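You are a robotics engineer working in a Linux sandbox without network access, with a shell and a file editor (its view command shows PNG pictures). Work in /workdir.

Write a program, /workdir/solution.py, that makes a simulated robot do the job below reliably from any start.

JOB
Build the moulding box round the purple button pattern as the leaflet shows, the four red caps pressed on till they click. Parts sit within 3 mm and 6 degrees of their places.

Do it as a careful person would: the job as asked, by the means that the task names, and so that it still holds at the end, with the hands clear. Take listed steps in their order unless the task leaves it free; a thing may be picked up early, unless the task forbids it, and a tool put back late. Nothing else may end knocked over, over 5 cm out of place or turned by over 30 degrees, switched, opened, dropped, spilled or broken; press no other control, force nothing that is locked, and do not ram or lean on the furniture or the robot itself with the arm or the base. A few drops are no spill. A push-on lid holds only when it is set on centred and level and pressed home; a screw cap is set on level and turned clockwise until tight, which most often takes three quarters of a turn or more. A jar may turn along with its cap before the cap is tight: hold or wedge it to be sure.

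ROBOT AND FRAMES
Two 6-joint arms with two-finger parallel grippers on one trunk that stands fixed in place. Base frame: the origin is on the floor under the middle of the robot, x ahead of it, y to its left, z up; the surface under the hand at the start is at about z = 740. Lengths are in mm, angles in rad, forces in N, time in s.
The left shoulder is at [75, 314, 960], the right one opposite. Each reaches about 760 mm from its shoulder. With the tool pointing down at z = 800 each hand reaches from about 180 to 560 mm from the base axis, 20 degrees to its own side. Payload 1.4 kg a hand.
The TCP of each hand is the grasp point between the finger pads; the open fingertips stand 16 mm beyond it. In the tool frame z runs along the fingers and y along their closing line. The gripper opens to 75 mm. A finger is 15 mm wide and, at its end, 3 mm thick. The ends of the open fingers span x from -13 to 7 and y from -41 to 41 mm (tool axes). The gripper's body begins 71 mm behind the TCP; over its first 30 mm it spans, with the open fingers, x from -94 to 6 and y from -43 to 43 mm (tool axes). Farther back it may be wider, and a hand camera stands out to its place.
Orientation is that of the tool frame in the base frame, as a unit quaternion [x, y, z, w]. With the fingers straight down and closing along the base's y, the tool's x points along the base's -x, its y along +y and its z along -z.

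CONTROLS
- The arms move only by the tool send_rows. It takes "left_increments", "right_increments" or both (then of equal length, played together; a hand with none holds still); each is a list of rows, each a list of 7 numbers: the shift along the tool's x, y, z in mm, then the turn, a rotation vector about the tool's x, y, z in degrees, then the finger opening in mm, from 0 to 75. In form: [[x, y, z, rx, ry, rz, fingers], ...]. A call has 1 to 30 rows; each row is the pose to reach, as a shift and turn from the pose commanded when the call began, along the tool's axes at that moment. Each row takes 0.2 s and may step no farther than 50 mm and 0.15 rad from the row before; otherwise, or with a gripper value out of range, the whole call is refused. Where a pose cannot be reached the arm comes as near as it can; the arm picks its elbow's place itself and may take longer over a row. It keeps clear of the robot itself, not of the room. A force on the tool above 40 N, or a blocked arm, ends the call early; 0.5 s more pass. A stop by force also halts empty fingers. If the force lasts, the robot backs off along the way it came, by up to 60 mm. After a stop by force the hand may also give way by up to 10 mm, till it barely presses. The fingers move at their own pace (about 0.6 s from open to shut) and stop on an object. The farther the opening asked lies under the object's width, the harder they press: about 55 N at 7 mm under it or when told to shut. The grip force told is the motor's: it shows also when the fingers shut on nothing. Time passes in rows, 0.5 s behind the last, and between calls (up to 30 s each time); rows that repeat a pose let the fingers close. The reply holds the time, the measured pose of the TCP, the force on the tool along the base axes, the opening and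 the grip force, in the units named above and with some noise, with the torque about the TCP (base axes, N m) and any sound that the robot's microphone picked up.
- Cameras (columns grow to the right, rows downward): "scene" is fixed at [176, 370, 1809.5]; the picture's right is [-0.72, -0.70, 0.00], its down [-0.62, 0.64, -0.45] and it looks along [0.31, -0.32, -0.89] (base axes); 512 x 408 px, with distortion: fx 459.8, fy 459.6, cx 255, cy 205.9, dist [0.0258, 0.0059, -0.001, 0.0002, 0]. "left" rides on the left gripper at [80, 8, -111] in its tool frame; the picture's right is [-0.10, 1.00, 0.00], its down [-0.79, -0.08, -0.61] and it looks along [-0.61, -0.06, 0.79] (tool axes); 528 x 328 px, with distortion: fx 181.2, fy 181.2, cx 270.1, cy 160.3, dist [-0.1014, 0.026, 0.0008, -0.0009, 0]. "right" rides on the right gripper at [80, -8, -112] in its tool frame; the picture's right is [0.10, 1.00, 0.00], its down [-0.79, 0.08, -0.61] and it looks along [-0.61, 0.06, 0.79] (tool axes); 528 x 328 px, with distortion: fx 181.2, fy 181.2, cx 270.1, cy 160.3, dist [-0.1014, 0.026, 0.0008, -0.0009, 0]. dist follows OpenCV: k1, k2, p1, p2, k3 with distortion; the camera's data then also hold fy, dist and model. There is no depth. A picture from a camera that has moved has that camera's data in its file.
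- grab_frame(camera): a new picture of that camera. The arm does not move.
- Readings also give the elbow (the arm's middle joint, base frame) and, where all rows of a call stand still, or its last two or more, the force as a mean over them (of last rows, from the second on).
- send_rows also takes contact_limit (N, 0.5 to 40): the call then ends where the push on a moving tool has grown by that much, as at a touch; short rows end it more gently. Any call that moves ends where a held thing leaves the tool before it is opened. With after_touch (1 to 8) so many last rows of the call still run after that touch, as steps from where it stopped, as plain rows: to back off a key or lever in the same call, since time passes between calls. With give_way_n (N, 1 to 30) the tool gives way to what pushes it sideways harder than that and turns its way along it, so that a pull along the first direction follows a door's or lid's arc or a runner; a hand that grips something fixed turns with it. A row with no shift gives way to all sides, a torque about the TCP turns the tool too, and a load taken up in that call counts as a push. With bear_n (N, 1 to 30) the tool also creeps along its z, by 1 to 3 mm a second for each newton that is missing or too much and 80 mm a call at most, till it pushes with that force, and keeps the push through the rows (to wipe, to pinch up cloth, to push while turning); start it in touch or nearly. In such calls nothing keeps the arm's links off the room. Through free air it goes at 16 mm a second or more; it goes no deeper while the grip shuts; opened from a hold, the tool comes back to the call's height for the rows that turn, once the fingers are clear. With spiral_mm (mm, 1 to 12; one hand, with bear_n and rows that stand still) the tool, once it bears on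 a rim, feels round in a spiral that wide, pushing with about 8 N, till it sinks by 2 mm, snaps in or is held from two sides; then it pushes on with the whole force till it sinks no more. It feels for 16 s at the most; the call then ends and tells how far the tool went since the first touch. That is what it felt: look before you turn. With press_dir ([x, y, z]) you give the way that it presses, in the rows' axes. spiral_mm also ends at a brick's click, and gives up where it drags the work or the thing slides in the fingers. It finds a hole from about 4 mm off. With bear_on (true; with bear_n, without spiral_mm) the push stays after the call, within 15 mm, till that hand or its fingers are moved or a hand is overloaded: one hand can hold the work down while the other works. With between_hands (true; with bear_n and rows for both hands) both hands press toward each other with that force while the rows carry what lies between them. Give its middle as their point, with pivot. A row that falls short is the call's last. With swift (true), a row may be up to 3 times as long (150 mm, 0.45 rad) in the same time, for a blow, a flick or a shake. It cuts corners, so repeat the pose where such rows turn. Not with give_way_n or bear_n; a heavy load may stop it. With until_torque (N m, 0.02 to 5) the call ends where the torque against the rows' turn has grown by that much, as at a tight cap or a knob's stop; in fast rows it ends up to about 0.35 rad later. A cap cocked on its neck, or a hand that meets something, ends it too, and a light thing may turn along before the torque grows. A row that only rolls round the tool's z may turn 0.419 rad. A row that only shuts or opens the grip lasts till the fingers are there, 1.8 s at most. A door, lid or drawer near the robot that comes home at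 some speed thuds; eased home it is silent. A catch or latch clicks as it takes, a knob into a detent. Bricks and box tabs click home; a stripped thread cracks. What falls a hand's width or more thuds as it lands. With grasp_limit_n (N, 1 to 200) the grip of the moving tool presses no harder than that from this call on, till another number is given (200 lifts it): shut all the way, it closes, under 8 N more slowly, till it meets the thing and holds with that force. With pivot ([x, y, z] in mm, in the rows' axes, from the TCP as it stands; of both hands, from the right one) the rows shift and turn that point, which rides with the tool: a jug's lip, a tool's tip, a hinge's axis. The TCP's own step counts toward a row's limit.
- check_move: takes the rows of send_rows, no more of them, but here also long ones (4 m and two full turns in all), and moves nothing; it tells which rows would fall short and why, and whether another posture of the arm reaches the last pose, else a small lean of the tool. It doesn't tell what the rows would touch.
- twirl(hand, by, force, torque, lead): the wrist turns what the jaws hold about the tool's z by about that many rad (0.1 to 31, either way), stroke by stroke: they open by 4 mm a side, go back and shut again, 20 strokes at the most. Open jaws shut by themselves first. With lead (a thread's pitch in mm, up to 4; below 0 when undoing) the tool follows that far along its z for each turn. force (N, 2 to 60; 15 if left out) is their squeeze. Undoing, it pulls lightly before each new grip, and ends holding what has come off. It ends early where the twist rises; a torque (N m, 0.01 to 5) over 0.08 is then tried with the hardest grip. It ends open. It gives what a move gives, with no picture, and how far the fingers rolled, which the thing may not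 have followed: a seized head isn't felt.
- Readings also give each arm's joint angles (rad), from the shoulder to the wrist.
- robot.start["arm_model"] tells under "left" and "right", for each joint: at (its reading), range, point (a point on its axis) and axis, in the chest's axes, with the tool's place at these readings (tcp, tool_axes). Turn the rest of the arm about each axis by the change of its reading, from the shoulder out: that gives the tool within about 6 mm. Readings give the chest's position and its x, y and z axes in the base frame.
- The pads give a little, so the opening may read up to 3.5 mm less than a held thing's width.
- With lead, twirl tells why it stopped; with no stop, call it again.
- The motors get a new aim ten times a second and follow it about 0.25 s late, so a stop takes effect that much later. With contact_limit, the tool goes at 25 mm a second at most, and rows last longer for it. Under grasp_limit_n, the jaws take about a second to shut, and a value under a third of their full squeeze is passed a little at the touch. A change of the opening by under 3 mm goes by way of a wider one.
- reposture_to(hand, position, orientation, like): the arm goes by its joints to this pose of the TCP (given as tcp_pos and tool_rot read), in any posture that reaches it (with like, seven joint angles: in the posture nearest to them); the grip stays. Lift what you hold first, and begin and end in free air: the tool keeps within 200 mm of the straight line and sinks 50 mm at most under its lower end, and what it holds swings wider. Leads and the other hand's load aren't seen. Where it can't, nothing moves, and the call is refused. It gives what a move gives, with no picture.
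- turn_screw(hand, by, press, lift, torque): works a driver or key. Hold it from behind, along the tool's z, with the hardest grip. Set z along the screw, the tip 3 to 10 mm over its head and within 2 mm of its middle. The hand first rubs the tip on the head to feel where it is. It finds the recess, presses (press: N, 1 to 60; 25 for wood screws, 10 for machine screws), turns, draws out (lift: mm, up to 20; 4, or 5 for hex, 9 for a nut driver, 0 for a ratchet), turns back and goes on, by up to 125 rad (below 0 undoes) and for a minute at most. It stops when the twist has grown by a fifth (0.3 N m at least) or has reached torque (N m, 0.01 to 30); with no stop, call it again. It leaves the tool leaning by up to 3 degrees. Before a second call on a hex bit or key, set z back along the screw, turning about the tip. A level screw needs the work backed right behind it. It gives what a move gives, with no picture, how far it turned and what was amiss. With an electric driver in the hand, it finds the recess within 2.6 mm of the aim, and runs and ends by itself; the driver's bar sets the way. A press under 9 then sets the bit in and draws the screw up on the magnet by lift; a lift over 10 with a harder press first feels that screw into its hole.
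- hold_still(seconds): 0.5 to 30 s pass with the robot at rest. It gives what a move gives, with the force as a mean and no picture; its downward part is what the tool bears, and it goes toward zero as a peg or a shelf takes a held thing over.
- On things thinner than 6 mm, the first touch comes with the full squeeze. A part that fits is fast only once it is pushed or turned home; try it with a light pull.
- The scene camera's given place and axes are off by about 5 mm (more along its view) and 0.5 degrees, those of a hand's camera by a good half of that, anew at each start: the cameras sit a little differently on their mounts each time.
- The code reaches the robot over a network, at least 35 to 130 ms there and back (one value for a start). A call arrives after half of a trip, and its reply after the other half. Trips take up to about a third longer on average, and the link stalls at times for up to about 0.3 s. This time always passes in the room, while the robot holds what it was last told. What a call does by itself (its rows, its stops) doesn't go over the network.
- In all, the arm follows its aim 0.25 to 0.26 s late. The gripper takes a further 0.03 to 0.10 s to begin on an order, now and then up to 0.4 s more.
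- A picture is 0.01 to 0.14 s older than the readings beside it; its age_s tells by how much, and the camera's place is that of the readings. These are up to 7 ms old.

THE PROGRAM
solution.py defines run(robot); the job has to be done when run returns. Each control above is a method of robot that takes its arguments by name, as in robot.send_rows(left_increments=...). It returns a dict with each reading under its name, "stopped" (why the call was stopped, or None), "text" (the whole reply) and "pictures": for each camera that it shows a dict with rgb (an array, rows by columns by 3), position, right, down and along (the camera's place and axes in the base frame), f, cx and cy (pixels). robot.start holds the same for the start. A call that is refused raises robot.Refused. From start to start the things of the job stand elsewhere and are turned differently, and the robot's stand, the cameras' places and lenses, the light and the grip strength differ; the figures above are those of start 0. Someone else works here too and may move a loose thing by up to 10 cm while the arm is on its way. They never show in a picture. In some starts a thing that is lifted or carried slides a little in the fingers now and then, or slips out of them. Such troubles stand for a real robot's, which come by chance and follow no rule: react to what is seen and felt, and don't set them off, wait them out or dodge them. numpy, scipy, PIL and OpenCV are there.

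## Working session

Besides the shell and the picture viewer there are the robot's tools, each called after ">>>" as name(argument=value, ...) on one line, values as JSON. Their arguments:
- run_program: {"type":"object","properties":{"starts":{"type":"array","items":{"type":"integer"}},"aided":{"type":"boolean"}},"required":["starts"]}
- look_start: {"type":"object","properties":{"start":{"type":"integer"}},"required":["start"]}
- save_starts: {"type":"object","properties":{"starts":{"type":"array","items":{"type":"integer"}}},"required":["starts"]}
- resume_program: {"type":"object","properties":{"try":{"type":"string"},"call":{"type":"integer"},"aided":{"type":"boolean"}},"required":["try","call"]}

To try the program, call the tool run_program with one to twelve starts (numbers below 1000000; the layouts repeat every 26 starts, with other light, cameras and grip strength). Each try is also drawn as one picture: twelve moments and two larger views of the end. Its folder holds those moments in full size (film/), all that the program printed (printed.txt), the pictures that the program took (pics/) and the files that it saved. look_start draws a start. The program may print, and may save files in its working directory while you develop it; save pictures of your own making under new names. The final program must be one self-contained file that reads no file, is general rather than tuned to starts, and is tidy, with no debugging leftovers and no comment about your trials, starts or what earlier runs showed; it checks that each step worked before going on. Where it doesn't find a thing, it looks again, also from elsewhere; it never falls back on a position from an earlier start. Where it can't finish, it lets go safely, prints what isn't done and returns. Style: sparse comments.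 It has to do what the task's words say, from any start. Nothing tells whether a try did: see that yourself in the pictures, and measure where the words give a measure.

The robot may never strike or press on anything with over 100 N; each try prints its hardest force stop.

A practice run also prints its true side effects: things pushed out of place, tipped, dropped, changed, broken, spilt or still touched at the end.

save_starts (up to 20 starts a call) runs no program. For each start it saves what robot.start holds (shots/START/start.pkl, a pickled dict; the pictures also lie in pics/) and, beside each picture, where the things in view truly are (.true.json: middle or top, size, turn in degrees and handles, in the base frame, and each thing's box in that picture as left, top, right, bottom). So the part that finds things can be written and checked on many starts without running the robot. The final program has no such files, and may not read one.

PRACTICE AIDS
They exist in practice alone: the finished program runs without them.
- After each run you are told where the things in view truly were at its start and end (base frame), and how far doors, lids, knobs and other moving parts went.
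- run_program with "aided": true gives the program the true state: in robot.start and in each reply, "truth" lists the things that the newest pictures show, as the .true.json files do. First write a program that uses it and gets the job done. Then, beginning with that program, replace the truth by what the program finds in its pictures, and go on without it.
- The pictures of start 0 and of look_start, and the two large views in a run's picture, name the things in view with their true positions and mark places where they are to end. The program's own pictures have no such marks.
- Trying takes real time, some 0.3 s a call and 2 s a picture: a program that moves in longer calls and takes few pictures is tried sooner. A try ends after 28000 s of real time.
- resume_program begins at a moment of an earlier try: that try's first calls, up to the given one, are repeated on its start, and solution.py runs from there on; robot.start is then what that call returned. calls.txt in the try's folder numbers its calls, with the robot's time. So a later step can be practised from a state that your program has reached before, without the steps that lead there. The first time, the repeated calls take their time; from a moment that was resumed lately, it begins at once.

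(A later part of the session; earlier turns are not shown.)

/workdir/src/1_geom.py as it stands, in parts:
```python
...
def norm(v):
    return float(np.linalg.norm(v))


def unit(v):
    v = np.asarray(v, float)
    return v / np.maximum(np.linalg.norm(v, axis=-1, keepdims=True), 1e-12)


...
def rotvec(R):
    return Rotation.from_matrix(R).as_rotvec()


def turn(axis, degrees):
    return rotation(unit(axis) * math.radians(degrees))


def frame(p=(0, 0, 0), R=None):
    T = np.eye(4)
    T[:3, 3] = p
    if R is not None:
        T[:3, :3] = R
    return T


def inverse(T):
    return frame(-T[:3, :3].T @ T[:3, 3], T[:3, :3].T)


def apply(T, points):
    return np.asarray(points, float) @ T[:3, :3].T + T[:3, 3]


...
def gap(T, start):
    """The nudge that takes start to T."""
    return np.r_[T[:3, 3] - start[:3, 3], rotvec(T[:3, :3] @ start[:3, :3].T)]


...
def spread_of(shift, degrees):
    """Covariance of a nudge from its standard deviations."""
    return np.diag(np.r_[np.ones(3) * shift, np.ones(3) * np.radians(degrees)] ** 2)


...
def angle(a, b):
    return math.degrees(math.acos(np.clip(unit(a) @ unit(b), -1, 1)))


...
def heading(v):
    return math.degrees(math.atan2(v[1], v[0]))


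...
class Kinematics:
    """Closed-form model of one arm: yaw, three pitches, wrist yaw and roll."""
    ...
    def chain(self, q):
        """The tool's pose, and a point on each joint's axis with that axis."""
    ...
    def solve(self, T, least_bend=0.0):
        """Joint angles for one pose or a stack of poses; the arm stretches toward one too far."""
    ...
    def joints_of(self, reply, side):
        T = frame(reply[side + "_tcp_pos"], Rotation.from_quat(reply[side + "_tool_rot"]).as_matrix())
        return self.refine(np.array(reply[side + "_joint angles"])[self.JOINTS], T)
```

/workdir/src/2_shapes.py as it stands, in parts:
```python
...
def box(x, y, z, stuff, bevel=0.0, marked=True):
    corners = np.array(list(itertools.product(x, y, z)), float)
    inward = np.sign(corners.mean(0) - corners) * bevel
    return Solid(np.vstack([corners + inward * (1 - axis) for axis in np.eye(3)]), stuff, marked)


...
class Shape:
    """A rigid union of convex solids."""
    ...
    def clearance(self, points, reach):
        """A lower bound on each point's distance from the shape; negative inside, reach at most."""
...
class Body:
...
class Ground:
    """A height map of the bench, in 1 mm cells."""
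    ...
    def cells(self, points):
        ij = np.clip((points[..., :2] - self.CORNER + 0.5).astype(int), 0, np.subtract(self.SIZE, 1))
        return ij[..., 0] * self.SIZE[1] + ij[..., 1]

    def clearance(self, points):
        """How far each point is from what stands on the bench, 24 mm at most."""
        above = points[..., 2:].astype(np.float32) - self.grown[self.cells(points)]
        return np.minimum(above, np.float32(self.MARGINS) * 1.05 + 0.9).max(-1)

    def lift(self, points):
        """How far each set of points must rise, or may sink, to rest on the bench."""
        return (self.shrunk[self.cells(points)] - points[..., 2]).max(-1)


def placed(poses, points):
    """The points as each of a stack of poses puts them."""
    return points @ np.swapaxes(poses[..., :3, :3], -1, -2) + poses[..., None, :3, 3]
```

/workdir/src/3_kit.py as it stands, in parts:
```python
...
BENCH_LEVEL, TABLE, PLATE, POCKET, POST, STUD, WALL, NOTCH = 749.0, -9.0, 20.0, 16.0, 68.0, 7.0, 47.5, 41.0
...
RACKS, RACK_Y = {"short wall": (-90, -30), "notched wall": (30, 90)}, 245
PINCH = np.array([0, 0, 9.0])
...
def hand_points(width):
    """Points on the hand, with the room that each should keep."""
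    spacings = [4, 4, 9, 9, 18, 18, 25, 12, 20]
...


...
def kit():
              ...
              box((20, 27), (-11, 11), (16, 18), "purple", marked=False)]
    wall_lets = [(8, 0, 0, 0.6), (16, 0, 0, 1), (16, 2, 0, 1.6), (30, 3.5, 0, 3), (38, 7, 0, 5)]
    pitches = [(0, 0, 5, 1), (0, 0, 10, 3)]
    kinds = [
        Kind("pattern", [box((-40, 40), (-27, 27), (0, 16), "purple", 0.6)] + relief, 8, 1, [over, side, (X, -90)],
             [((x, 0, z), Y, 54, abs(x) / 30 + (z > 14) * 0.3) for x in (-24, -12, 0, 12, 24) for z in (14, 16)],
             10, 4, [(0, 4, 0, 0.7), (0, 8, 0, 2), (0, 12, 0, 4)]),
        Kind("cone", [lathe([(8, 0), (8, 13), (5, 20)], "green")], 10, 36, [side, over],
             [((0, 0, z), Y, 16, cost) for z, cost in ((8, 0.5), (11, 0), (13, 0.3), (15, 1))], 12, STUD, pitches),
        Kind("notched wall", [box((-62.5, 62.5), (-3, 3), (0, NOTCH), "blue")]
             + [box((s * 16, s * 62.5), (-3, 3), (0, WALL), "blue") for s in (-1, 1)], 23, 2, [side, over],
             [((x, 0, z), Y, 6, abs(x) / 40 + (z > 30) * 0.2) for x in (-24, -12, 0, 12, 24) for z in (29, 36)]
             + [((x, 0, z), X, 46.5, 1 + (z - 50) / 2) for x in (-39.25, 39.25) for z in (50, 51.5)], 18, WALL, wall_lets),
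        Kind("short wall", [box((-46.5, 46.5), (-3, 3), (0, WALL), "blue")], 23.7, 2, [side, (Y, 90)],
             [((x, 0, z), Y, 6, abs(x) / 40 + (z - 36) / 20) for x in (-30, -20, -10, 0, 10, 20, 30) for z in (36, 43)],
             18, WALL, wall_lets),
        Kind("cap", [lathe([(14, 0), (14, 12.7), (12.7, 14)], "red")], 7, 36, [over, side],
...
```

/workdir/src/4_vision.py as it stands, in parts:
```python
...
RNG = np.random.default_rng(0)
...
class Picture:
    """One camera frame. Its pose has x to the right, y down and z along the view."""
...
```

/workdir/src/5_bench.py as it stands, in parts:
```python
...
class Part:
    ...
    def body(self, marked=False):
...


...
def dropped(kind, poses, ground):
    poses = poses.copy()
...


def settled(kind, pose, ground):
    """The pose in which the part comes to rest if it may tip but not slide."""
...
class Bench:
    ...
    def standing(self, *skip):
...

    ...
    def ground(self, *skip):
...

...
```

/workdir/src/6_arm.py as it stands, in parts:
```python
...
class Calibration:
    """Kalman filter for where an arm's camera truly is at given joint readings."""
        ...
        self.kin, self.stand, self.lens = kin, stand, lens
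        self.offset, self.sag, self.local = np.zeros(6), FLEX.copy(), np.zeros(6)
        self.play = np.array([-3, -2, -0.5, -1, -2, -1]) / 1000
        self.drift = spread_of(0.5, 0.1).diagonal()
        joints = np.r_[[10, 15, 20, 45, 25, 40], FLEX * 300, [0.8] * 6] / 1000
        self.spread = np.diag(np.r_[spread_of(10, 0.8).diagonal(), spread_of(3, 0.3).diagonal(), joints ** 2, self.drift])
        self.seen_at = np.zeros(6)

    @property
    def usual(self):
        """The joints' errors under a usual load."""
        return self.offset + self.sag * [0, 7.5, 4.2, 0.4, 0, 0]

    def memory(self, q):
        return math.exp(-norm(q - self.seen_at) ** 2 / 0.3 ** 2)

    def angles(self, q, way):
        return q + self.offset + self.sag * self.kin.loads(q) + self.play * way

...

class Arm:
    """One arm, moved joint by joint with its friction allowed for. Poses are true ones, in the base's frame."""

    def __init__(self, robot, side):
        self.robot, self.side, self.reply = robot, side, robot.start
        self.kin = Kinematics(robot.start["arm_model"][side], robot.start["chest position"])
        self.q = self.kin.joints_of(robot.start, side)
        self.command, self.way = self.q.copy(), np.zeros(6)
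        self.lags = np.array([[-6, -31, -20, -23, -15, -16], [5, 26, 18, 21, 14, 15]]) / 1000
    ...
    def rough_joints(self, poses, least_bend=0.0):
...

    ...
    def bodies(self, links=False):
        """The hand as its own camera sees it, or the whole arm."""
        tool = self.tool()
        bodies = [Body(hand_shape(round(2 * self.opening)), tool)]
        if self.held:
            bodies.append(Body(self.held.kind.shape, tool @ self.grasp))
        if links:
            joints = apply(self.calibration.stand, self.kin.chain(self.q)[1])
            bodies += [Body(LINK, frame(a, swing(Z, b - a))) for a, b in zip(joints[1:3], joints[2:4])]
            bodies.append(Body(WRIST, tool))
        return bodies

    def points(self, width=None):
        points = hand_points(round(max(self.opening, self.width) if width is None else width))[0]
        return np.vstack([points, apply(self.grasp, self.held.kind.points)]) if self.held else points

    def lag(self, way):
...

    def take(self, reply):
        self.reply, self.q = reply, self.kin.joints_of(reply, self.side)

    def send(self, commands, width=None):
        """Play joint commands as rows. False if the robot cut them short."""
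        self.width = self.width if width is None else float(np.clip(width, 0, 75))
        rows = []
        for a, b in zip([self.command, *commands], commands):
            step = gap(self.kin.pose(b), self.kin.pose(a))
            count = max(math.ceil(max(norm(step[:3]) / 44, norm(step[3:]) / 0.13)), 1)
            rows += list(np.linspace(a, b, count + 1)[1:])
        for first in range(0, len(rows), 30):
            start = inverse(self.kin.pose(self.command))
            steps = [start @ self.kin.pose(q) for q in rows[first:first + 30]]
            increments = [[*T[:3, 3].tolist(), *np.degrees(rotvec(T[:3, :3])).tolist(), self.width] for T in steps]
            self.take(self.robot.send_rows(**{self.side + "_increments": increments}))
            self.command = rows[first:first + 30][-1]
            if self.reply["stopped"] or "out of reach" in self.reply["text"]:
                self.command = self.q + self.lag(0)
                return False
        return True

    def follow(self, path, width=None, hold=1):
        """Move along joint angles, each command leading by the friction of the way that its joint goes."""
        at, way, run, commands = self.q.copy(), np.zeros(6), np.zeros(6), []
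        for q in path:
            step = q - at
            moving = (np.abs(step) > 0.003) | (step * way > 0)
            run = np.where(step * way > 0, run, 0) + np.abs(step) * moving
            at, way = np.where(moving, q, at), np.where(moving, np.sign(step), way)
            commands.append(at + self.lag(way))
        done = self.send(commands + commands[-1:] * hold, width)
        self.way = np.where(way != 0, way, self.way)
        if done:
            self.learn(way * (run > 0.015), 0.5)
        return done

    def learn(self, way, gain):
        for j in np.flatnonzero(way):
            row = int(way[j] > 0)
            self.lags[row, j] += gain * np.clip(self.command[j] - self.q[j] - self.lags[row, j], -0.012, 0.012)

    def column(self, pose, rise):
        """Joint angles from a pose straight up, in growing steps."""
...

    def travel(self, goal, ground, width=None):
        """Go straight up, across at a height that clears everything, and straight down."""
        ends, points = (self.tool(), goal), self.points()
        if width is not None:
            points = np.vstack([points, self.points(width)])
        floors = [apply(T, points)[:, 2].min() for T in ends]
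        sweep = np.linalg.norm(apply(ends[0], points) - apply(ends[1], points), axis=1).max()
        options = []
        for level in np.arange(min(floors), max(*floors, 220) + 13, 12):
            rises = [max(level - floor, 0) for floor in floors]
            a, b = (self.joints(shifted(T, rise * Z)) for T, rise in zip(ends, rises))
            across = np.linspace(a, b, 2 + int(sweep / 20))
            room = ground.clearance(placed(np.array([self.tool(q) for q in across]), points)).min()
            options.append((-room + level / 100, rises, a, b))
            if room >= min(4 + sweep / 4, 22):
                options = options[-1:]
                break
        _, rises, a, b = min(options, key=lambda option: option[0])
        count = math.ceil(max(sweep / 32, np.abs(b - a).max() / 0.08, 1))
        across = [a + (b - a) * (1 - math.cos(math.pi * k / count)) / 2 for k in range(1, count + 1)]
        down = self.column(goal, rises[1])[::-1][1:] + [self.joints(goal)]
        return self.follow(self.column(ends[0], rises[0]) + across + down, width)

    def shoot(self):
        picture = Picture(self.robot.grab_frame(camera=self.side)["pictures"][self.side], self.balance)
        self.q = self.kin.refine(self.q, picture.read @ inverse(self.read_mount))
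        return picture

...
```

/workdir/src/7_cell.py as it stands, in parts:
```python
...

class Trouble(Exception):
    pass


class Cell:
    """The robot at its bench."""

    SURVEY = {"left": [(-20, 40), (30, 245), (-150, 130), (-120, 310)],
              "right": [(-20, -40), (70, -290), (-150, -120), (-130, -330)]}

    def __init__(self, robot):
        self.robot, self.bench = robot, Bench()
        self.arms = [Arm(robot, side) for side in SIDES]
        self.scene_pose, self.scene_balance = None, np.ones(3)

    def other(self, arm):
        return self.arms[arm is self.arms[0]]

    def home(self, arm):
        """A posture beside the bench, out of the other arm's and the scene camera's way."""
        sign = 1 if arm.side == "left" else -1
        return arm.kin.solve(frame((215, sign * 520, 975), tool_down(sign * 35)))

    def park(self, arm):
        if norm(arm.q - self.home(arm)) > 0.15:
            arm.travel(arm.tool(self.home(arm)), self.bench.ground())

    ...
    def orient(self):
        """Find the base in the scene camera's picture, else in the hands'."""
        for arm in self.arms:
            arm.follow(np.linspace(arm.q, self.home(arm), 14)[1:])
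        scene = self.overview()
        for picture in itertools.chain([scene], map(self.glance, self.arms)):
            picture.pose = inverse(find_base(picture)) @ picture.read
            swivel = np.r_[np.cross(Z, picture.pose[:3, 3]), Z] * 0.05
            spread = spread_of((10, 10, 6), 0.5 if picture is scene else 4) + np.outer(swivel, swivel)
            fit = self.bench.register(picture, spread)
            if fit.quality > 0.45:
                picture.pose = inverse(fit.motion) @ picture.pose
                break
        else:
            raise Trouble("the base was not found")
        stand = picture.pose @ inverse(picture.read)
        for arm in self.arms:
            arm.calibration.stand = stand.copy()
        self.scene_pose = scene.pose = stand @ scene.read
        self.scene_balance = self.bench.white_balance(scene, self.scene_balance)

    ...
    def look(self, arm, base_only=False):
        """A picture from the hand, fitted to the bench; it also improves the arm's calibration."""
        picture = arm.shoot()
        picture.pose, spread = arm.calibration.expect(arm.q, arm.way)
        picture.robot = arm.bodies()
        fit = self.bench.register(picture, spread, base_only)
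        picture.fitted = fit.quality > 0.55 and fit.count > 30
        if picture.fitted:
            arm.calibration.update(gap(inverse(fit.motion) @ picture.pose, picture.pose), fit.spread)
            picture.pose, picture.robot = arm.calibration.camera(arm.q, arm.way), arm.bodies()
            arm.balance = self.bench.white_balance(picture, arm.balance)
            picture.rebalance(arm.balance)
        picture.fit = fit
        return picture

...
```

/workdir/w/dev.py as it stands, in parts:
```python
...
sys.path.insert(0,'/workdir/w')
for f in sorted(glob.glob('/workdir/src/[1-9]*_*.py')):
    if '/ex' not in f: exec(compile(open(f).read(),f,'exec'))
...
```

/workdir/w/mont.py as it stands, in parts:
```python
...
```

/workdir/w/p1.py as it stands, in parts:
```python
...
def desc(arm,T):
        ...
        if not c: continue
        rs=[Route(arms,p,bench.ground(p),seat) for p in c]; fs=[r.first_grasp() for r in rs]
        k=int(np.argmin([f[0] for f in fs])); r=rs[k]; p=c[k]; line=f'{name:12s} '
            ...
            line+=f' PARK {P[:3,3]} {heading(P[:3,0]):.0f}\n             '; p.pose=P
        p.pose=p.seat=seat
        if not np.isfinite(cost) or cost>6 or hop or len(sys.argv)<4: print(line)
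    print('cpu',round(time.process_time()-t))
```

```bash
cd /workdir && cat > src/8_plan.py <<'EOF'


# ---------------------------------------------------------------- planning

def rocked(tools, pivots, ways):
    """Each tool pose raised, turned across and about its closing line and twisted, in each way: ways x poses."""
    closing = tools[..., :3, 1]
    rises, rolls, pitches, twists = (np.reshape(column, (-1,) + (1,) * closing.ndim) for column in np.transpose(ways))
    vectors = np.radians(rolls * unit(np.cross(Z, closing)) + pitches * closing)
    R = Rotation.from_rotvec((twists * Z + 0 * closing).reshape(-1, 3), True) * Rotation.from_rotvec(vectors.reshape(-1, 3))
    R = R.as_matrix().reshape(vectors.shape + (3,))
    motions = np.zeros(vectors.shape[:-1] + (4, 4))
    motions[..., :3, :3], motions[..., 3, 3] = R, 1
    motions[..., :3, 3] = pivots - (R @ pivots[..., None])[..., 0] + rises * Z
    return motions @ tools


def reach_cost(arm, tools, rise, leniency=0.0):
    """What speaks against these tool poses and those just above them; infinite out of reach."""
    cost = np.full(tools.shape[:-2], np.inf)
    usable = (tools[..., 2, 2] < -0.3) & (np.abs(tools[..., 2, 1]) < 0.45)
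    low = tools[usable]
    high = low.copy()
    high[:, 2, 3] += np.broadcast_to(rise, usable.shape)[usable]
    slack = np.minimum(arm.kin.slack(arm.rough_joints(low)), arm.kin.slack(arm.rough_joints(high)) + 0.02) + leniency
    cost[usable] = np.where(slack > 0.08, (np.maximum(0.22 - slack, 0) / 0.07) ** 2, np.inf) + 3 * (1 + low[:, 2, 2])
    return cost


def tightness(room):
    return np.where(room > 0, 2.5 * np.exp(-np.abs(room) / 1.5), np.inf)


def room_cost(arm, tools, opening, ground, leniency=0.0):
    points, needed = hand_points(round(opening))
    points = placed(tools, points)
    near_robot = (apply(inverse(arm.calibration.stand), points)[..., 0] < 130) & (points[..., 2] < 50)
    return tightness((np.where(near_robot, -9, ground.clearance(points)) - needed).min(-1) + leniency)


def cheapest(arm, tools, cost, openings, ground, leniency=0.0):
    """Of several tool poses for each grasp (ways x grasps), the best one that has room, and its cost."""
    tools, cost = tools.reshape(-1, len(openings), 4, 4), cost.reshape(-1, len(openings))
    finite = np.isfinite(cost)
    tried = finite & (cost.argsort(0).argsort(0) < 2000 // max(finite.any(0).sum(), 1) + 3)
    total = np.full(cost.shape, np.inf)
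    for opening in np.unique(openings):
        some = tried & (openings == opening)
        total[some] = cost[some] + room_cost(arm, tools[some], opening, ground, leniency)
    return tools[total.argmin(0), np.arange(len(openings))], total.min(0)


def takings(arm, part, ground, twists=(0,)):
    """For each grasp, the tool pose that takes the part where it lies, and the cost.

    With a twist the jaws, wide open, stand across the part at that angle and turn it as they shut.
    """
    kind = part.kind
    grasps, widths, costs = kind.grasps
    tools = (part.pose @ kind.spins[:None if kind.round else 1])[:, None] @ grasps
    ways = np.array(list(itertools.product([0], [0] if kind.round else np.linspace(-1, 1, 9) * kind.rock, [0], twists)))
    tools = rocked(tools, tools[..., :3, :3] @ PINCH + tools[..., :3, 3], ways)
    aslant = 3 * (ways[:, 1] / kind.rock) ** 2 + np.abs(ways) @ [0, 1 / 8, 0, 1 / 15]
    cost = reach_cost(arm, tools, 25) + aslant[:, None, None] + 4 * tools[..., 2, 1] ** 2 + costs
    if any(twists):
        return cheapest(arm, tools, cost, 0 * widths + 75, Ground([part.body()], ground))
    return cheapest(arm, tools, cost, widths + 7, ground)


def seatings(arm, kind, seat, grasps, widths, ground, leniency=0.0):
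    """For each grasp, the tool pose at which the part is let go in its seat, and the cost."""
    ways, costs = kind.lets * [1, 1, 1, 0], kind.lets[:, 3, None, None]
    ways[:, 0] += np.abs(kind.points[:, 1]).max() * np.sin(np.radians(np.hypot(ways[:, 1], ways[:, 2])))
    tools = rocked((seat @ kind.spins)[:, None] @ grasps, seat[:3, 3], ways)
    cost = reach_cost(arm, tools, (kind.entry + 5 - kind.lets[:, 0])[:, None, None], leniency / 30)
    return cheapest(arm, tools, 1.5 * cost + costs, widths + 4, ground, leniency)


def set_downs(kind, ground):
    """Poses in which a part can be left to wait, their costs, and for each the poses that it then counts as."""
    spots = np.array(list(itertools.product(range(-170, 101, 15), range(-340, 341, 15), [0])))
    around = np.array([turn(Z, a) @ X * r for a in range(0, 360, 12) for r in np.linspace(0, kind.radius + 12, 9)])
    near, far = (ground.height.ravel()[ground.cells(spots[:, None] + around * s)] for s in (1, 1 + 45 / kind.radius))
    crowding, chosen = (far > 10).mean(1), []
    for i in np.argsort(crowding + RNG.random(len(spots)) / 50):
        if np.abs(near[i]).max() < 0.5 and all(norm(spots[i] - spots[k]) > 55 for k in chosen):
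            chosen.append(i)
    flat = Ground([Body(Shape([box((-99, 99), (-99, 99), (TABLE, 0), "board")]))])
    rests = [(np.eye(4), {"pin": 4, "short wall": 2, "notched wall": 2}.get(kind.name, 0))]
    if kind.round:
        rests.append((settled(kind, frame(R=turn(X, 90)) @ frame(-kind.middle), flat), 2))
    if kind.round and kind.name != "pin":
        rests += [(dropped(kind, frame(R=turn(Y, tilt)), flat), 1.5) for tilt in (-14, 14)]
    options = []
    for i in chosen[:20]:
        upright = len(options) + np.arange(24)
        for (pose, cost), yaw in itertools.product(rests, range(0, 360, 15)):
            alike = upright if kind.round and pose[2, 2] > 0.9 else np.full(24, len(options))
            options.append((frame(spots[i], turn(Z, yaw)) @ pose, cost + 6 * crowding[i], alike))
    for x, y in itertools.product(sum(RACKS.values(), ()), range(RACK_Y - 60, RACK_Y + 61, 15)):
        pose = frame((x, y, 0), turn(Z, 90))
        if kind.name in RACKS and ground.lift(apply(pose, kind.points)) < 0.5:
            options.append((pose, abs(y - RACK_Y) / 60, np.full(24, len(options))))
    if not options:
        raise Trouble(f"there is no room to set the {kind.name} down")
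    return tuple(map(np.array, zip(*options)))


class Route:
    """The cheapest way to bring a part to its seat, with set-downs for a new grasp or the other arm if need be.

    With no seat, any set-down that keeps clear of the given points will do.
    """

    HOP = 6.0

    def __init__(self, arms, part, ground, seat=None, keep_clear=None):
        self.arms, self.part, self.kind, self.ground = arms, part, part.kind, ground
        self.seat, self.keep_clear = seat, keep_clear
        grasps, widths, _ = self.kind.grasps
        self.direct = np.array([np.inf * widths if seat is None else seatings(arm, self.kind, seat, grasps, widths, ground)[1]
                                for arm in arms])

    @functools.cached_property
    def stops(self):
        """The set-down poses, the cost of going on from each, and the cost of going on with each arm and grasp."""
        kind, (grasps, widths, grip_costs) = self.kind, self.kind.grasps
        poses, base, alike = set_downs(kind, self.ground)
        table = np.full((len(self.arms), len(poses), len(grasps)), np.inf)
        hands = [hand_points(round(width + 7)) for width in widths]
        for up in np.unique(poses[:, 2].round(3), axis=0):
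            floor = tightness(np.array([(points @ (up @ g)[:3] + up @ g[:, 3] - needed).min()
                                        for g, (points, needed) in zip(grasps, hands)]))
            rows, columns = np.flatnonzero((poses[:, 2].round(3) == up).all(1)), np.flatnonzero(np.isfinite(floor))
            for k, arm in enumerate(self.arms):
                table[k][np.ix_(rows, columns)] = reach_cost(arm, poses[rows, None] @ grasps[columns], 25) + floor[columns]
        if self.seat is None:
            clear = [kind.shape.clearance(apply(inverse(pose), self.keep_clear), 9).min() > 7 for pose in poses]
            onward = np.where(clear, base, np.inf)
            return poses, onward, (table + onward[:, None]).min(1)
        holding = self.direct
        for _ in range(3):
            onward = (table + (holding + grip_costs)[:, None]).min((0, 2))[alike].min(1) + base + self.HOP
            holding = np.minimum(self.direct, (table + onward[:, None]).min(1))
        return poses, onward, holding

    def first_grasp(self, ground=None):
        """(cost, arm, tool pose, index of the grasp) with which to begin."""
        tools, costs = map(np.array, zip(*[takings(arm, self.part, ground or self.ground) for arm in self.arms]))
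        if self.kind.name == "bridge" and (costs + self.direct).min() > 5:
            for k, arm in enumerate(self.arms):
                others, twisted = takings(arm, self.part, ground or self.ground, (-40, -20, 20, 40))
                tools[k][twisted < costs[k]], costs[k] = others[twisted < costs[k]], np.minimum(costs[k], twisted)
        total = costs + self.direct
        if total.min() > costs.min() + self.HOP + 2:
            total = costs + self.stops[2]
        k, grasp = np.unravel_index(total.argmin(), total.shape)
        return total[k, grasp], self.arms[k], tools[k, grasp], grasp

    def release(self, arm, grasp, width):
        """(tool pose, whether that is the seat) for the part as it is held; None if there is no place for it."""
        best = (np.inf, None, False)
        if self.seat is not None:
            tools, costs = seatings(arm, self.kind, self.seat, grasp[None], np.array([width]), self.ground, 1.0)
            best = (costs[0], tools[0], True)
        if best[0] > self.HOP + 4:
            poses, onward, _ = self.stops
            tools = poses @ grasp
            cost = reach_cost(arm, tools, 25, 0.03) + onward
            some = np.argsort(cost)[:300]
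            cost = cost[some] + room_cost(arm, tools[some], width + 7, self.ground, 1.0)
            if cost.min() < best[0] - 2:
                best = (cost.min(), tools[some[cost.argmin()]], False)
        return best[1:] if np.isfinite(best[0]) else None


def next_route(arms, bench, parts, seat):
    """The route to take next toward filling the seat: that of one of the parts, or of another that is in its way."""
    options = []
    for part in parts:
        route = Route(arms, part, bench.ground(part), seat)
        options.append((route.first_grasp()[0], len(options), route))
    for _, _, route in options[:] if min(options)[0] > 9 else ():
        part = route.part
        near = [p for p in bench.standing(part) if p.seat is None and norm(p.middle - part.middle) < 130 + p.kind.radius]
        near = sorted(near, key=lambda p: norm(p.middle - part.middle) - p.kind.radius)[:4]
        for group in [*itertools.combinations(near, 1), *itertools.combinations(near[:3], 2)]:
            if Route.HOP * len(group) + 2 > min(options)[0]:
                break
            cost, _, tool, grasp = route.first_grasp(bench.ground(part, *group))
            if cost + Route.HOP * len(group) < min(options)[0]:
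                hand = apply(tool, hand_points(round(part.kind.grasps[1][grasp] + 10))[0])
                for other in group:
                    aside = Route(arms, other, bench.ground(other), None, hand)
                    options.append((cost + Route.HOP * len(group) + aside.first_grasp()[0] / 2, len(options), aside))
    return min(options)[2] if np.isfinite(min(options)[0]) else None
EOF
python3 - <<'EOF'
s=open('/workdir/src/3_kit.py').read()
s=s.replace("((8, 0.5), (11, 0), (13, 0.3), (15, 1))], 12, STUD, pitches)","((8, 0.5), (11, 0), (13, 0.3), (15, 1), (17, 2))],\n             12, STUD, pitches + [(2.5, 0, 0, 1), (2.5, 0, 5, 2)])")
open('/workdir/src/3_kit.py','w').write(s)
s=open('/workdir/w/p1.py').read()
a=s.index("        rs=[Route"); b=s.index("        p.pose=p.seat=seat")
s=s[:a]+'''        line=f'{name:12s} '; worst=0
        for hop in range(5):
            r=next_route(arms,bench,c,seat)
            if r is None: p=c[0]; line+=f'NO ROUTE at {p.middle} take {[takings(a,p,bench.ground(p))[1].min() for a in arms]} seat {Route(arms,p,bench.ground(p),seat).direct.min(1)}'; worst=99; break
            cost,arm,T,g=r.first_grasp(); p=r.part; worst=max(worst,cost)
            G,W,_=p.kind.grasps; out=r.release(arm,G[g],W[g]); P=T@inverse(G[g])
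            line+=f'[{cost:.1f}] {p.kind.name} w{W[g]:.0f} {desc(arm,T)} rock {angle(P[:3,2],p.pose[:3,2]):.0f} tw {0 if p.kind.round else angle(P[:3,0],p.pose[:3,0]):.0f} -> '
            if out is None: line+='NO RELEASE'; worst=99; break
            P=out[0]@inverse(G[g]); line+=desc(arm,out[0])
            if out[1]: line+=f' up {P[2,3]-seat[2,3]:.0f} tilt {angle(P[:3,2],Z):.0f}'; break
            line+=f' PARK {P[:3,3]} {heading(P[:3,0]):.0f} tilt {angle(P[:3,2],Z):.0f}\\n             '; p.pose=settled(p.kind,P,bench.ground(p))
'''+s[b:].replace("not np.isfinite(cost) or cost>6","worst>6")
open('/workdir/w/p1.py','w').write(s)
EOF
(python3 w/p1.py 4 12 18 22 2 > w/o1 2>&1 &  python3 w/p1.py 1 9 17 19 23 25 7 > w/o2 2>&1; wait); cat w/o1 w/o2 | cut -c1-190
```

```text
== layout 4 [565. -20. 749.]
cone         [7.7] notched wall w46 l lean 48 bend 1.22 j4 0.05 j5 0.05 rock 0 tw 0 -> l lean 48 bend 0.41 j4 0.26 j5 0.24 PARK [ -65. -205.   -0.] -120 tilt 0
             [7.3] cone w16 l lean 42 bend 0.68 j4 -0.26 j5 -0.31 rock 0 tw 0 -> l lean 37 bend 0.48 j4 -0.16 j5 -0.21 up 1 tilt 5
Traceback (most recent call last):
  File "/workdir/w/p1.py", line 26, in <module>
    r=next_route(arms,bench,c,seat)
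  File "/workdir/src/8_plan.py", line 181, in next_route
    route = Route(arms, part, bench.ground(part), seat)
  File "/workdir/src/8_plan.py", line 121, in __init__
    self.direct = np.array([np.inf * widths if seat is None else seatings(arm, self.kind, seat, grasps, widths, ground)[1]
                                                                 ~~~~~~~~^^^^^^^^^^^^^^^^^^^^^^^^^^^^^^^^^^^^^^^^^^^^^^
  File "/workdir/src/8_plan.py", line 73, in seatings
    ways[:, 0] += np.abs(kind.points[:, 1]).max() * np.sin(np.radians(np.hypot(ways[:, 1], ways[:, 2])))
numpy._core._exceptions._UFuncOutputCastingError: Cannot cast ufunc 'add' output from dtype('float64') to dtype('int64') with casting rule 'same_kind'
== layout 1 [615.  80. 749.]
pattern      [7.1] pattern w54 l lean 36 bend 2.08 j4 0.11 j5 0.16 rock 0 tw 0 -> l lean 38 bend 0.58 j4 -0.54 j5 -1.24 up 6 tilt 12
cone         [6.7] cone w16 r lean 42 bend 1.76 j4 -0.69 j5 -1.15 rock 0 tw 0 -> r lean 42 bend 0.62 j4 0.01 j5 0.01 up 2 tilt 0
Traceback (most recent call last):
  File "/workdir/w/p1.py", line 26, in <module>
    r=next_route(arms,bench,c,seat)
  File "/workdir/src/8_plan.py", line 181, in next_route
    route = Route(arms, part, bench.ground(part), seat)
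  File "/workdir/src/8_plan.py", line 121, in __init__
    self.direct = np.array([np.inf * widths if seat is None else seatings(arm, self.kind, seat, grasps, widths, ground)[1]
                                                                 ~~~~~~~~^^^^^^^^^^^^^^^^^^^^^^^^^^^^^^^^^^^^^^^^^^^^^^
  File "/workdir/src/8_plan.py", line 73, in seatings
    ways[:, 0] += np.abs(kind.points[:, 1]).max() * np.sin(np.radians(np.hypot(ways[:, 1], ways[:, 2])))
numpy._core._exceptions._UFuncOutputCastingError: Cannot cast ufunc 'add' output from dtype('float64') to dtype('int64') with casting rule 'same_kind'
```

```bash
cd /workdir && sed -i 's/kind.lets \* \[1, 1, 1, 0\]/kind.lets * [1.0, 1, 1, 0]/' src/8_plan.py && (python3 w/p1.py 4 12 18 22 2 > w/o1 2>&1 &  python3 w/p1.py 1 9 17 19 23 25 7 > w/o2 2>&1; wait); cat w/o1 w/o2 | cut -c1-190
```

```text
== layout 4 [565. -20. 749.]
cone         [7.7] notched wall w46 l lean 48 bend 1.22 j4 0.05 j5 0.05 rock 0 tw 0 -> l lean 48 bend 0.41 j4 0.26 j5 0.24 PARK [ -65. -205.   -0.] -120 tilt 0
             [7.3] cone w16 l lean 42 bend 0.68 j4 -0.26 j5 -0.31 rock 0 tw 0 -> l lean 37 bend 0.48 j4 -0.16 j5 -0.21 up 1 tilt 5
cpu 38
== layout 12 [565.  80. 749.]
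bridge       [8.2] bridge w30 r lean 54 bend 0.55 j4 -0.74 j5 -0.84 rock 6 tw 40 -> r lean 54 bend 0.80 j4 0.60 j5 0.52 up 0 tilt 0
cpu 34
== layout 18 [615. -70. 749.]
pattern      [13.6] pattern w54 l lean 0 bend 1.12 j4 0.00 j5 0.59 rock 0 tw 0 -> l lean 0 bend 1.10 j4 0.00 j5 -1.79 PARK [-140.  155.    0.] -135 tilt 0
             [7.3] pattern w54 r lean 36 bend 1.12 j4 -0.02 j5 -0.03 rock 0 tw 0 -> r lean 38 bend 0.55 j4 -0.53 j5 -1.22 up 6 tilt 12
cone         [6.6] cone w16 l lean 42 bend 1.12 j4 -0.73 j5 -1.64 rock 0 tw 0 -> l lean 42 bend 0.68 j4 -0.00 j5 -0.01 up 2 tilt 0
notched wall [10.7] notched wall w46 l lean 60 bend 1.49 j4 0.16 j5 0.09 rock 0 tw 0 -> l lean 60 bend 0.46 j4 0.52 j5 0.33 up 16 tilt 0
short wall   [7.1] short wall w6 r lean 49 bend 0.49 j4 -0.48 j5 -0.77 rock 14 tw 0 -> r lean 48 bend 1.29 j4 0.25 j5 0.23 up 0 tilt 0
cpu 35
== layout 22 [565. 130. 749.]
cone         NO ROUTE at [-140.   -417.     -1.01] take [np.float64(inf), np.float64(2.3693678665665563)] seat [1.05 2.61]
cpu 38
== layout 2 [515.  30. 749.]
pattern      [7.8] pattern w54 r lean 12 bend 1.64 j4 0.20 j5 1.94 rock 0 tw 0 -> r lean 17 bend 0.53 j4 -0.03 j5 -0.91 up 6 tilt 12
cpu 42
== layout 1 [615.  80. 749.]
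pattern      [7.1] pattern w54 l lean 36 bend 2.08 j4 0.11 j5 0.16 rock 0 tw 0 -> l lean 38 bend 0.58 j4 -0.54 j5 -1.24 up 6 tilt 12
cone         [6.7] cone w16 r lean 42 bend 1.76 j4 -0.69 j5 -1.15 rock 0 tw 0 -> r lean 42 bend 0.62 j4 0.01 j5 0.01 up 2 tilt 0
cpu 36
== layout 9 [565. -20. 749.]
cpu 33
== layout 17 [565.  80. 749.]
cpu 32
== layout 19 [565.  80. 749.]
cpu 28
== layout 23 [565. -20. 749.]
cone         [11.1] cone w16 l lean 24 bend 1.51 j4 0.05 j5 0.11 rock 0 tw 0 -> l lean 34 bend 0.33 j4 -0.14 j5 -0.22 up 1 tilt 10
cpu 36
== layout 25 [565. -20. 749.]
bridge       [7.9] bridge w30 r lean 48 bend 0.61 j4 0.44 j5 0.57 rock 6 tw 40 -> r lean 48 bend 1.01 j4 0.42 j5 0.41 up 0 tilt 0
cpu 33
== layout 7 [515.  30. 749.]
cpu 38
```

```bash
cd /workdir && python3 - <<'EOF'
s=open('src/8_plan.py').read()
s=s.replace("settled(kind, frame(R=turn(X, 90)) @ frame(-kind.middle), flat)","settled(kind, frame(R=turn(Y, 90)) @ frame(-kind.middle), flat)")
open('src/8_plan.py','w').write(s)

s=open('src/6_arm.py').read()
a=s.index("class Arm:"); b=s.index("    @property\n    def opening")
s=s[:a]+'''class Trouble(Exception):
    pass


class Dropped(Exception):
    pass


class Arm:
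    """One arm, moved joint by joint with its friction allowed for. Poses are true ones, in the base's frame."""

    def __init__(self, robot, side):
        self.robot, self.side, self.reply = robot, side, robot.start
        self.kin = Kinematics(robot.start["arm_model"][side], robot.start["chest position"])
        self.q = self.kin.joints_of(robot.start, side)
        self.command, self.synced, self.way = self.q.copy(), False, np.zeros(6)
        self.lags = np.array([[-7, -34, -17, -21, -17, -15], [7, 26, 11, 21, 17, 15]]) / 1000
        self.kicks = np.array([[-10, -38, -20, -36, -27, -21], [10, 32, 15, 36, 27, 21]]) / 1000
        self.width = 75.0
        self.read_mount = inverse(self.kin.pose(self.q)) @ Picture(robot.start["pictures"][side]).read
        self.mount, self.mount_spread = self.read_mount.copy(), spread_of(3, 0.3)
        self.calibration = Calibration(self.kin, np.eye(4), self.read_mount.copy())
        self.balance = np.ones(3)
        self.held, self.in_hand, self.held_width = None, None, 0.0

'''+s[b:]
s=s.replace("tool @ self.grasp","tool @ self.in_hand").replace("apply(self.grasp,","apply(self.in_hand,")
a=s.index("    def take(self"); b=s.index("    def learn(")
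s=s[:a]+'''    def take(self, reply):
        before, self.reply, self.q = self.q, reply, self.kin.joints_of(reply, self.side)
        self.way = np.clip(self.way + (self.q - before) / 0.003, -1, 1)

    def repose(self, q):
        """Go to a posture by its absolute pose, which also makes the commanded pose known."""
        T = self.kin.pose(q)
        try:
            self.take(self.robot.reposture_to(hand=self.side, position=T[:3, 3].tolist(), like=np.insert(q, 2, 0).tolist(),
                                              orientation=Rotation.from_matrix(T[:3, :3]).as_quat().tolist()))
        except self.robot.Refused:
            return
        self.command, self.synced = (self.q.copy(), False) if self.reply["stopped"] else (q, True)

    def send(self, commands, width=None, gently=False):
        """Play joint commands as rows. False if the robot cut them short."""
        self.width = self.width if width is None else float(np.clip(width, 0, 75))
        rows, done = [], True
        for a, b in zip([self.command, *commands], commands):
            step = gap(self.kin.pose(b), self.kin.pose(a))
            count = max(math.ceil(max(norm(step[:3]) / 44, norm(step[3:]) / 0.13)), 1)
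            rows += list(np.linspace(a, b, count + 1)[1:])
        while rows and done:
            start, batch, rows = inverse(self.kin.pose(self.command)), rows[:30], rows[30:]
            steps = [start @ self.kin.pose(q) for q in batch]
            increments = [[*T[:3, 3].tolist(), *np.degrees(rotvec(T[:3, :3])).tolist(), self.width] for T in steps]
            self.take(self.robot.send_rows(**{self.side + "_increments": increments}, **({"give_way_n": 30} if gently else {})))
            done = not self.reply["stopped"] and "out of reach" not in self.reply["text"]
            self.command, self.synced = (batch[-1], self.synced) if done else (self.q.copy(), False)
        if self.held and not done:
            self.send([self.command])
        if self.held and self.opening < max(self.held_width - 6, 1.2):
            raise Dropped
        return done

    def follow(self, path, width=None, gently=False, rest=False):
        """Move along joint angles, each command leading by the friction of the way that its joint goes."""
        at, way, run, commands = self.q.copy(), np.zeros(6), np.zeros(6), []
        for q in path:
            step = q - at
            moving = (np.abs(step) > 0.003) | (step * way > 0)
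            run = np.where(step * way > 0, run, 0) + np.abs(step) * moving
            at, way = np.where(moving, q, at), np.where(moving, np.sign(step), way)
            commands.append(at + self.lag(way))
        done = self.send(commands + commands[-1:] + [at + self.lag(0)] * rest, width, gently)
        self.way = np.where(way != 0, way, self.way)
        if done and not rest:
            self.learn(way * (run > 0.015), 0.25)
        return done

    def rest(self, width=None):
        """Take the drive out of the joints, so that nothing springs when the fingers open or shut."""
        self.send([self.q + self.lag(0)], gently=True)
        if width is not None:
            self.send([self.command], width)

    def kick(self, change):
        """Move joints by a few milliradians with short pulses past their friction."""
        q, wanted = self.q, np.abs(change) > 0.0008
        row, gain = (change > 0).astype(int), np.array([0.9, 0.8, 0.8, 0.55, 0.45, 0.5])
        pulse = np.where(wanted, q + self.kicks[row, range(6)] + change / gain, q + self.lag(0))
        lead = [np.r_[pulse[:3], (q + self.lag(0))[3:]]] * int(wanted[:3].any())
        self.send(lead + [pulse, q + change + self.lag(0)], gently=True)
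        short = np.clip((change - (self.q - q)) / gain, -0.006, 0.006)
        self.kicks[row, range(6)] += 0.4 * short * (wanted & (np.abs(change) < 0.012))
        note('kick', change * 1000, (self.q - q) * 1000)  #dbg

    def slopes(self, point):
        """How a point on the tool shifts, and the tool turns, with each joint."""
        stand = self.calibration.stand
        _, points, axes = self.kin.chain(self.calibration.angles(self.q, self.way))
        axes = axes @ stand[:3, :3].T
        return np.vstack([np.cross(axes, apply(self.tool(), point) - apply(stand, points)).T, axes.T])

    def errors(self, goal, point, tolerance, above=None):
        """How far the tool is from a pose in shares of the tolerance, and how each joint changes that.

        With above, the tool is to wait that much higher, where the shoulder alone can bring it to the pose.
        """
        J, error = self.slopes(point), gap(goal @ frame(point), self.tool() @ frame(point))
        scale = np.diag(1 / tolerance)
        if above is not None:
            arc = J[:, 1] / J[2, 1]
            error, scale = error + arc * above, scale @ (np.eye(6) - np.outer(arc - np.eye(6)[2], np.eye(6)[2]))
        return scale @ error, scale @ J

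    def settle(self, goal, point, tolerance, above=None, tries=8):
        """Bring the tool within the tolerance of a pose, with the wrist alone where that will do."""
        for _ in range(tries):
            error, J = self.errors(goal, point, tolerance, above)
            note('settle', error * tolerance * [1, 1, 1, 57, 57, 57])  #dbg
            if np.abs(error).max() < 1:
                return True
            for joints in ([3, 4, 5], [2, 3, 4, 5], [1, 3, 4, 5], [0, 3, 4, 5], [1, 2, 3, 4, 5], range(6)):
                change, some = np.zeros(6), J[:, joints]
                change[joints] = np.linalg.solve(some.T @ some + np.eye(len(joints)) / 0.06 ** 2, some.T @ error)
                if np.abs(error - J @ change).max() < 0.7:
                    break
            if np.abs(change).max() > 0.022:
                self.follow([self.q + change * share for share in (0.6, 1)], gently=True, rest=True)
            else:
                self.kick(change)
        return False

'''+s[b:]
a=s.index("        return self.follow(self.column(ends[0]"); b=s.index("    def shoot(")
s=s[:a]+'''        up = self.column(ends[0], rises[0])
        if not self.synced and min(floors[0] + rises[0], 150) > 130:
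            self.follow(up or [self.q])
            self.repose(a)
            up = []
        return self.follow(up + across + down, width)

'''+s[b:]
s=s.replace("def learn(self, way, gain):","def learn(self, way, gain):")
open('src/6_arm.py','w').write(s)

s=open('src/7_cell.py').read()
s=s.replace('''class Trouble(Exception):
    pass


''','')
s=s.replace('''            arm.follow(np.linspace(arm.q, self.home(arm), 14)[1:])
''','''            arm.follow(np.linspace(arm.q, self.home(arm), 10)[1:])
            arm.repose(self.home(arm))
''')
s=s.replace("        picture.fit = fit\n","        note('look', arm.side, 'q', fit.quality, fit.count, fit.nudge * [1, 1, 1, 57, 57, 57]); keep(picture, arm, self.bench)  #dbg\n")
open('src/7_cell.py','w').write(s)
EOF
cat > src/x_log.py <<'EOF'


import pickle, time, traceback
np.set_printoptions(precision=2, suppress=True, linewidth=220)
class Tap:
    """Development only: records every call."""
    def __init__(self, robot):
        self.inner, self.start, self.Refused, self.log, self.calls = robot, robot.start, robot.Refused, [('start', {}, robot.start)], 0
        self.file = open('trace.txt', 'w'); self.t = 0; self.truth = robot.start.get('truth'); self.kept = {}
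    def __getattr__(self, name):
        if name.startswith('__'): raise AttributeError(name)
        def call(**kw):
            r = getattr(self.inner, name)(**kw); self.log.append((name, kw, r)); self.calls += 1
            self.t = r.get('time_s', self.t)
            if name == 'grab_frame': self.truth = r.get('truth')
            extra = [l for l in r['text'].split('\n') if not l.startswith(('left', 'right', 'time_s', 'chest', 'truth', 'stops so far')) and name != 'grab_frame']
            if extra: note('TEXT', ' | '.join(extra)[:400])
            return r
        return call
    def __reduce__(self): return (str, ('tap',))
TAP = None
def note(*a):
    if TAP: print(f'[{TAP.calls} {TAP.t:.0f}s]', *[f'{x:.2f}' if isinstance(x, float) else x for x in a], file=TAP.file, flush=True)
def keep(picture, arm, bench):
    if TAP: TAP.kept[TAP.calls] = dict(pose=picture.pose, side=arm and arm.side, tool=arm and arm.tool(), opening=arm and arm.opening, q=arm and arm.q, balance=arm and arm.balance,
        held=arm and arm.held and (arm.held.kind.name, arm.in_hand), parts=[(p.kind.name, p.pose, p.seat is not None) for p in bench.parts])
def logged(f):
    def run(robot):
        global TAP
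        TAP = Tap(robot)
        try: f(TAP)
        except BaseException:
            note(traceback.format_exc()); print(traceback.format_exc()[-600:])
        finally:
            pickle.dump((TAP.log, TAP.kept), open('log.pkl', 'wb')); print('cpu', round(time.process_time()), 'calls', TAP.calls)
    return run
def deg(v): return np.asarray(v) * [1, 1, 1, 57.3, 57.3, 57.3]
EOF
sed -i "s#'/workdir/src/\[1-9\]\*_\*.py'))#'/workdir/src/[1-9x]*_*.py'))#" w/dev.py; head -5 w/dev.py; python3 w/p1.py 22 | tail -25
```

```text
import pickle, sys, time, glob, json, os
sys.path.insert(0,'/workdir/w')
for f in sorted(glob.glob('/workdir/src/[1-9x]*_*.py')):
    if '/ex' not in f: exec(compile(open(f).read(),f,'exec'))
np.set_printoptions(precision=2,suppress=True,linewidth=200)
== layout 22 [565. 130. 749.]
pattern      [1.8] pattern w54 l lean 18 bend 1.87 j4 -0.02 j5 -0.06 rock 0 tw 0 -> l lean 18 bend 0.64 j4 -0.28 j5 -1.25 up 2 tilt 4
cone         [5.3] cone w16 l lean 24 bend 0.65 j4 -0.04 j5 -0.09 rock 0 tw 0 -> l lean 24 bend 0.60 j4 -0.41 j5 -1.39 up 0 tilt 0
cone         NO ROUTE at [-140.   -417.     -1.01] take [np.float64(inf), np.float64(2.3693678665665563)] seat [1.05 2.61]
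notched wall [4.1] notched wall w46 l lean 30 bend 1.02 j4 -0.11 j5 -0.20 rock 0 tw 0 -> l lean 30 bend 0.73 j4 0.13 j5 0.22 up 16 tilt 0
notched wall [4.3] notched wall w46 l lean 30 bend 0.56 j4 -0.03 j5 -0.06 rock 0 tw 0 -> l lean 30 bend 1.26 j4 0.23 j5 0.42 up 16 tilt 0
short wall   [1.0] short wall w6 l lean 24 bend 1.36 j4 0.42 j5 1.48 rock 0 tw 0 -> l lean 24 bend 0.72 j4 0.19 j5 0.44 up -0 tilt 0
short wall   [0.4] short wall w6 l lean 18 bend 0.81 j4 -0.31 j5 -1.76 rock 0 tw 0 -> l lean 18 bend 0.84 j4 0.06 j5 0.19 up 0 tilt 0
cap          [2.0] cap w28 l lean 30 bend 1.15 j4 -0.52 j5 -1.38 rock 0 tw 0 -> l lean 30 bend 0.82 j4 0.10 j5 0.17 up 0 tilt 0
cap          [2.5] cap w28 l lean 36 bend 0.92 j4 -0.43 j5 -0.69 rock 0 tw 0 -> l lean 36 bend 0.59 j4 0.26 j5 0.37 up 0 tilt 0
cap          [3.0] cap w28 l lean 42 bend 0.70 j4 -0.19 j5 -0.22 rock 0 tw 0 -> l lean 42 bend 1.78 j4 0.18 j5 0.20 up 0 tilt 0
cap          [2.5] cap w28 r lean 36 bend 0.67 j4 -0.01 j5 -0.02 rock 0 tw 0 -> r lean 36 bend 0.69 j4 0.41 j5 0.65 up 0 tilt 0
bridge       [5.3] bridge w30 r lean 48 bend 1.22 j4 -0.70 j5 -0.86 rock 0 tw 0 -> r lean 48 bend 0.54 j4 0.54 j5 0.68 up 1 tilt 5
pin          [1.0] pin w26 l lean 30 bend 0.65 j4 0.03 j5 0.06 rock 0 tw 0 -> l lean 30 bend 1.03 j4 0.18 j5 0.31 up 0 tilt 0
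cpu 61
```

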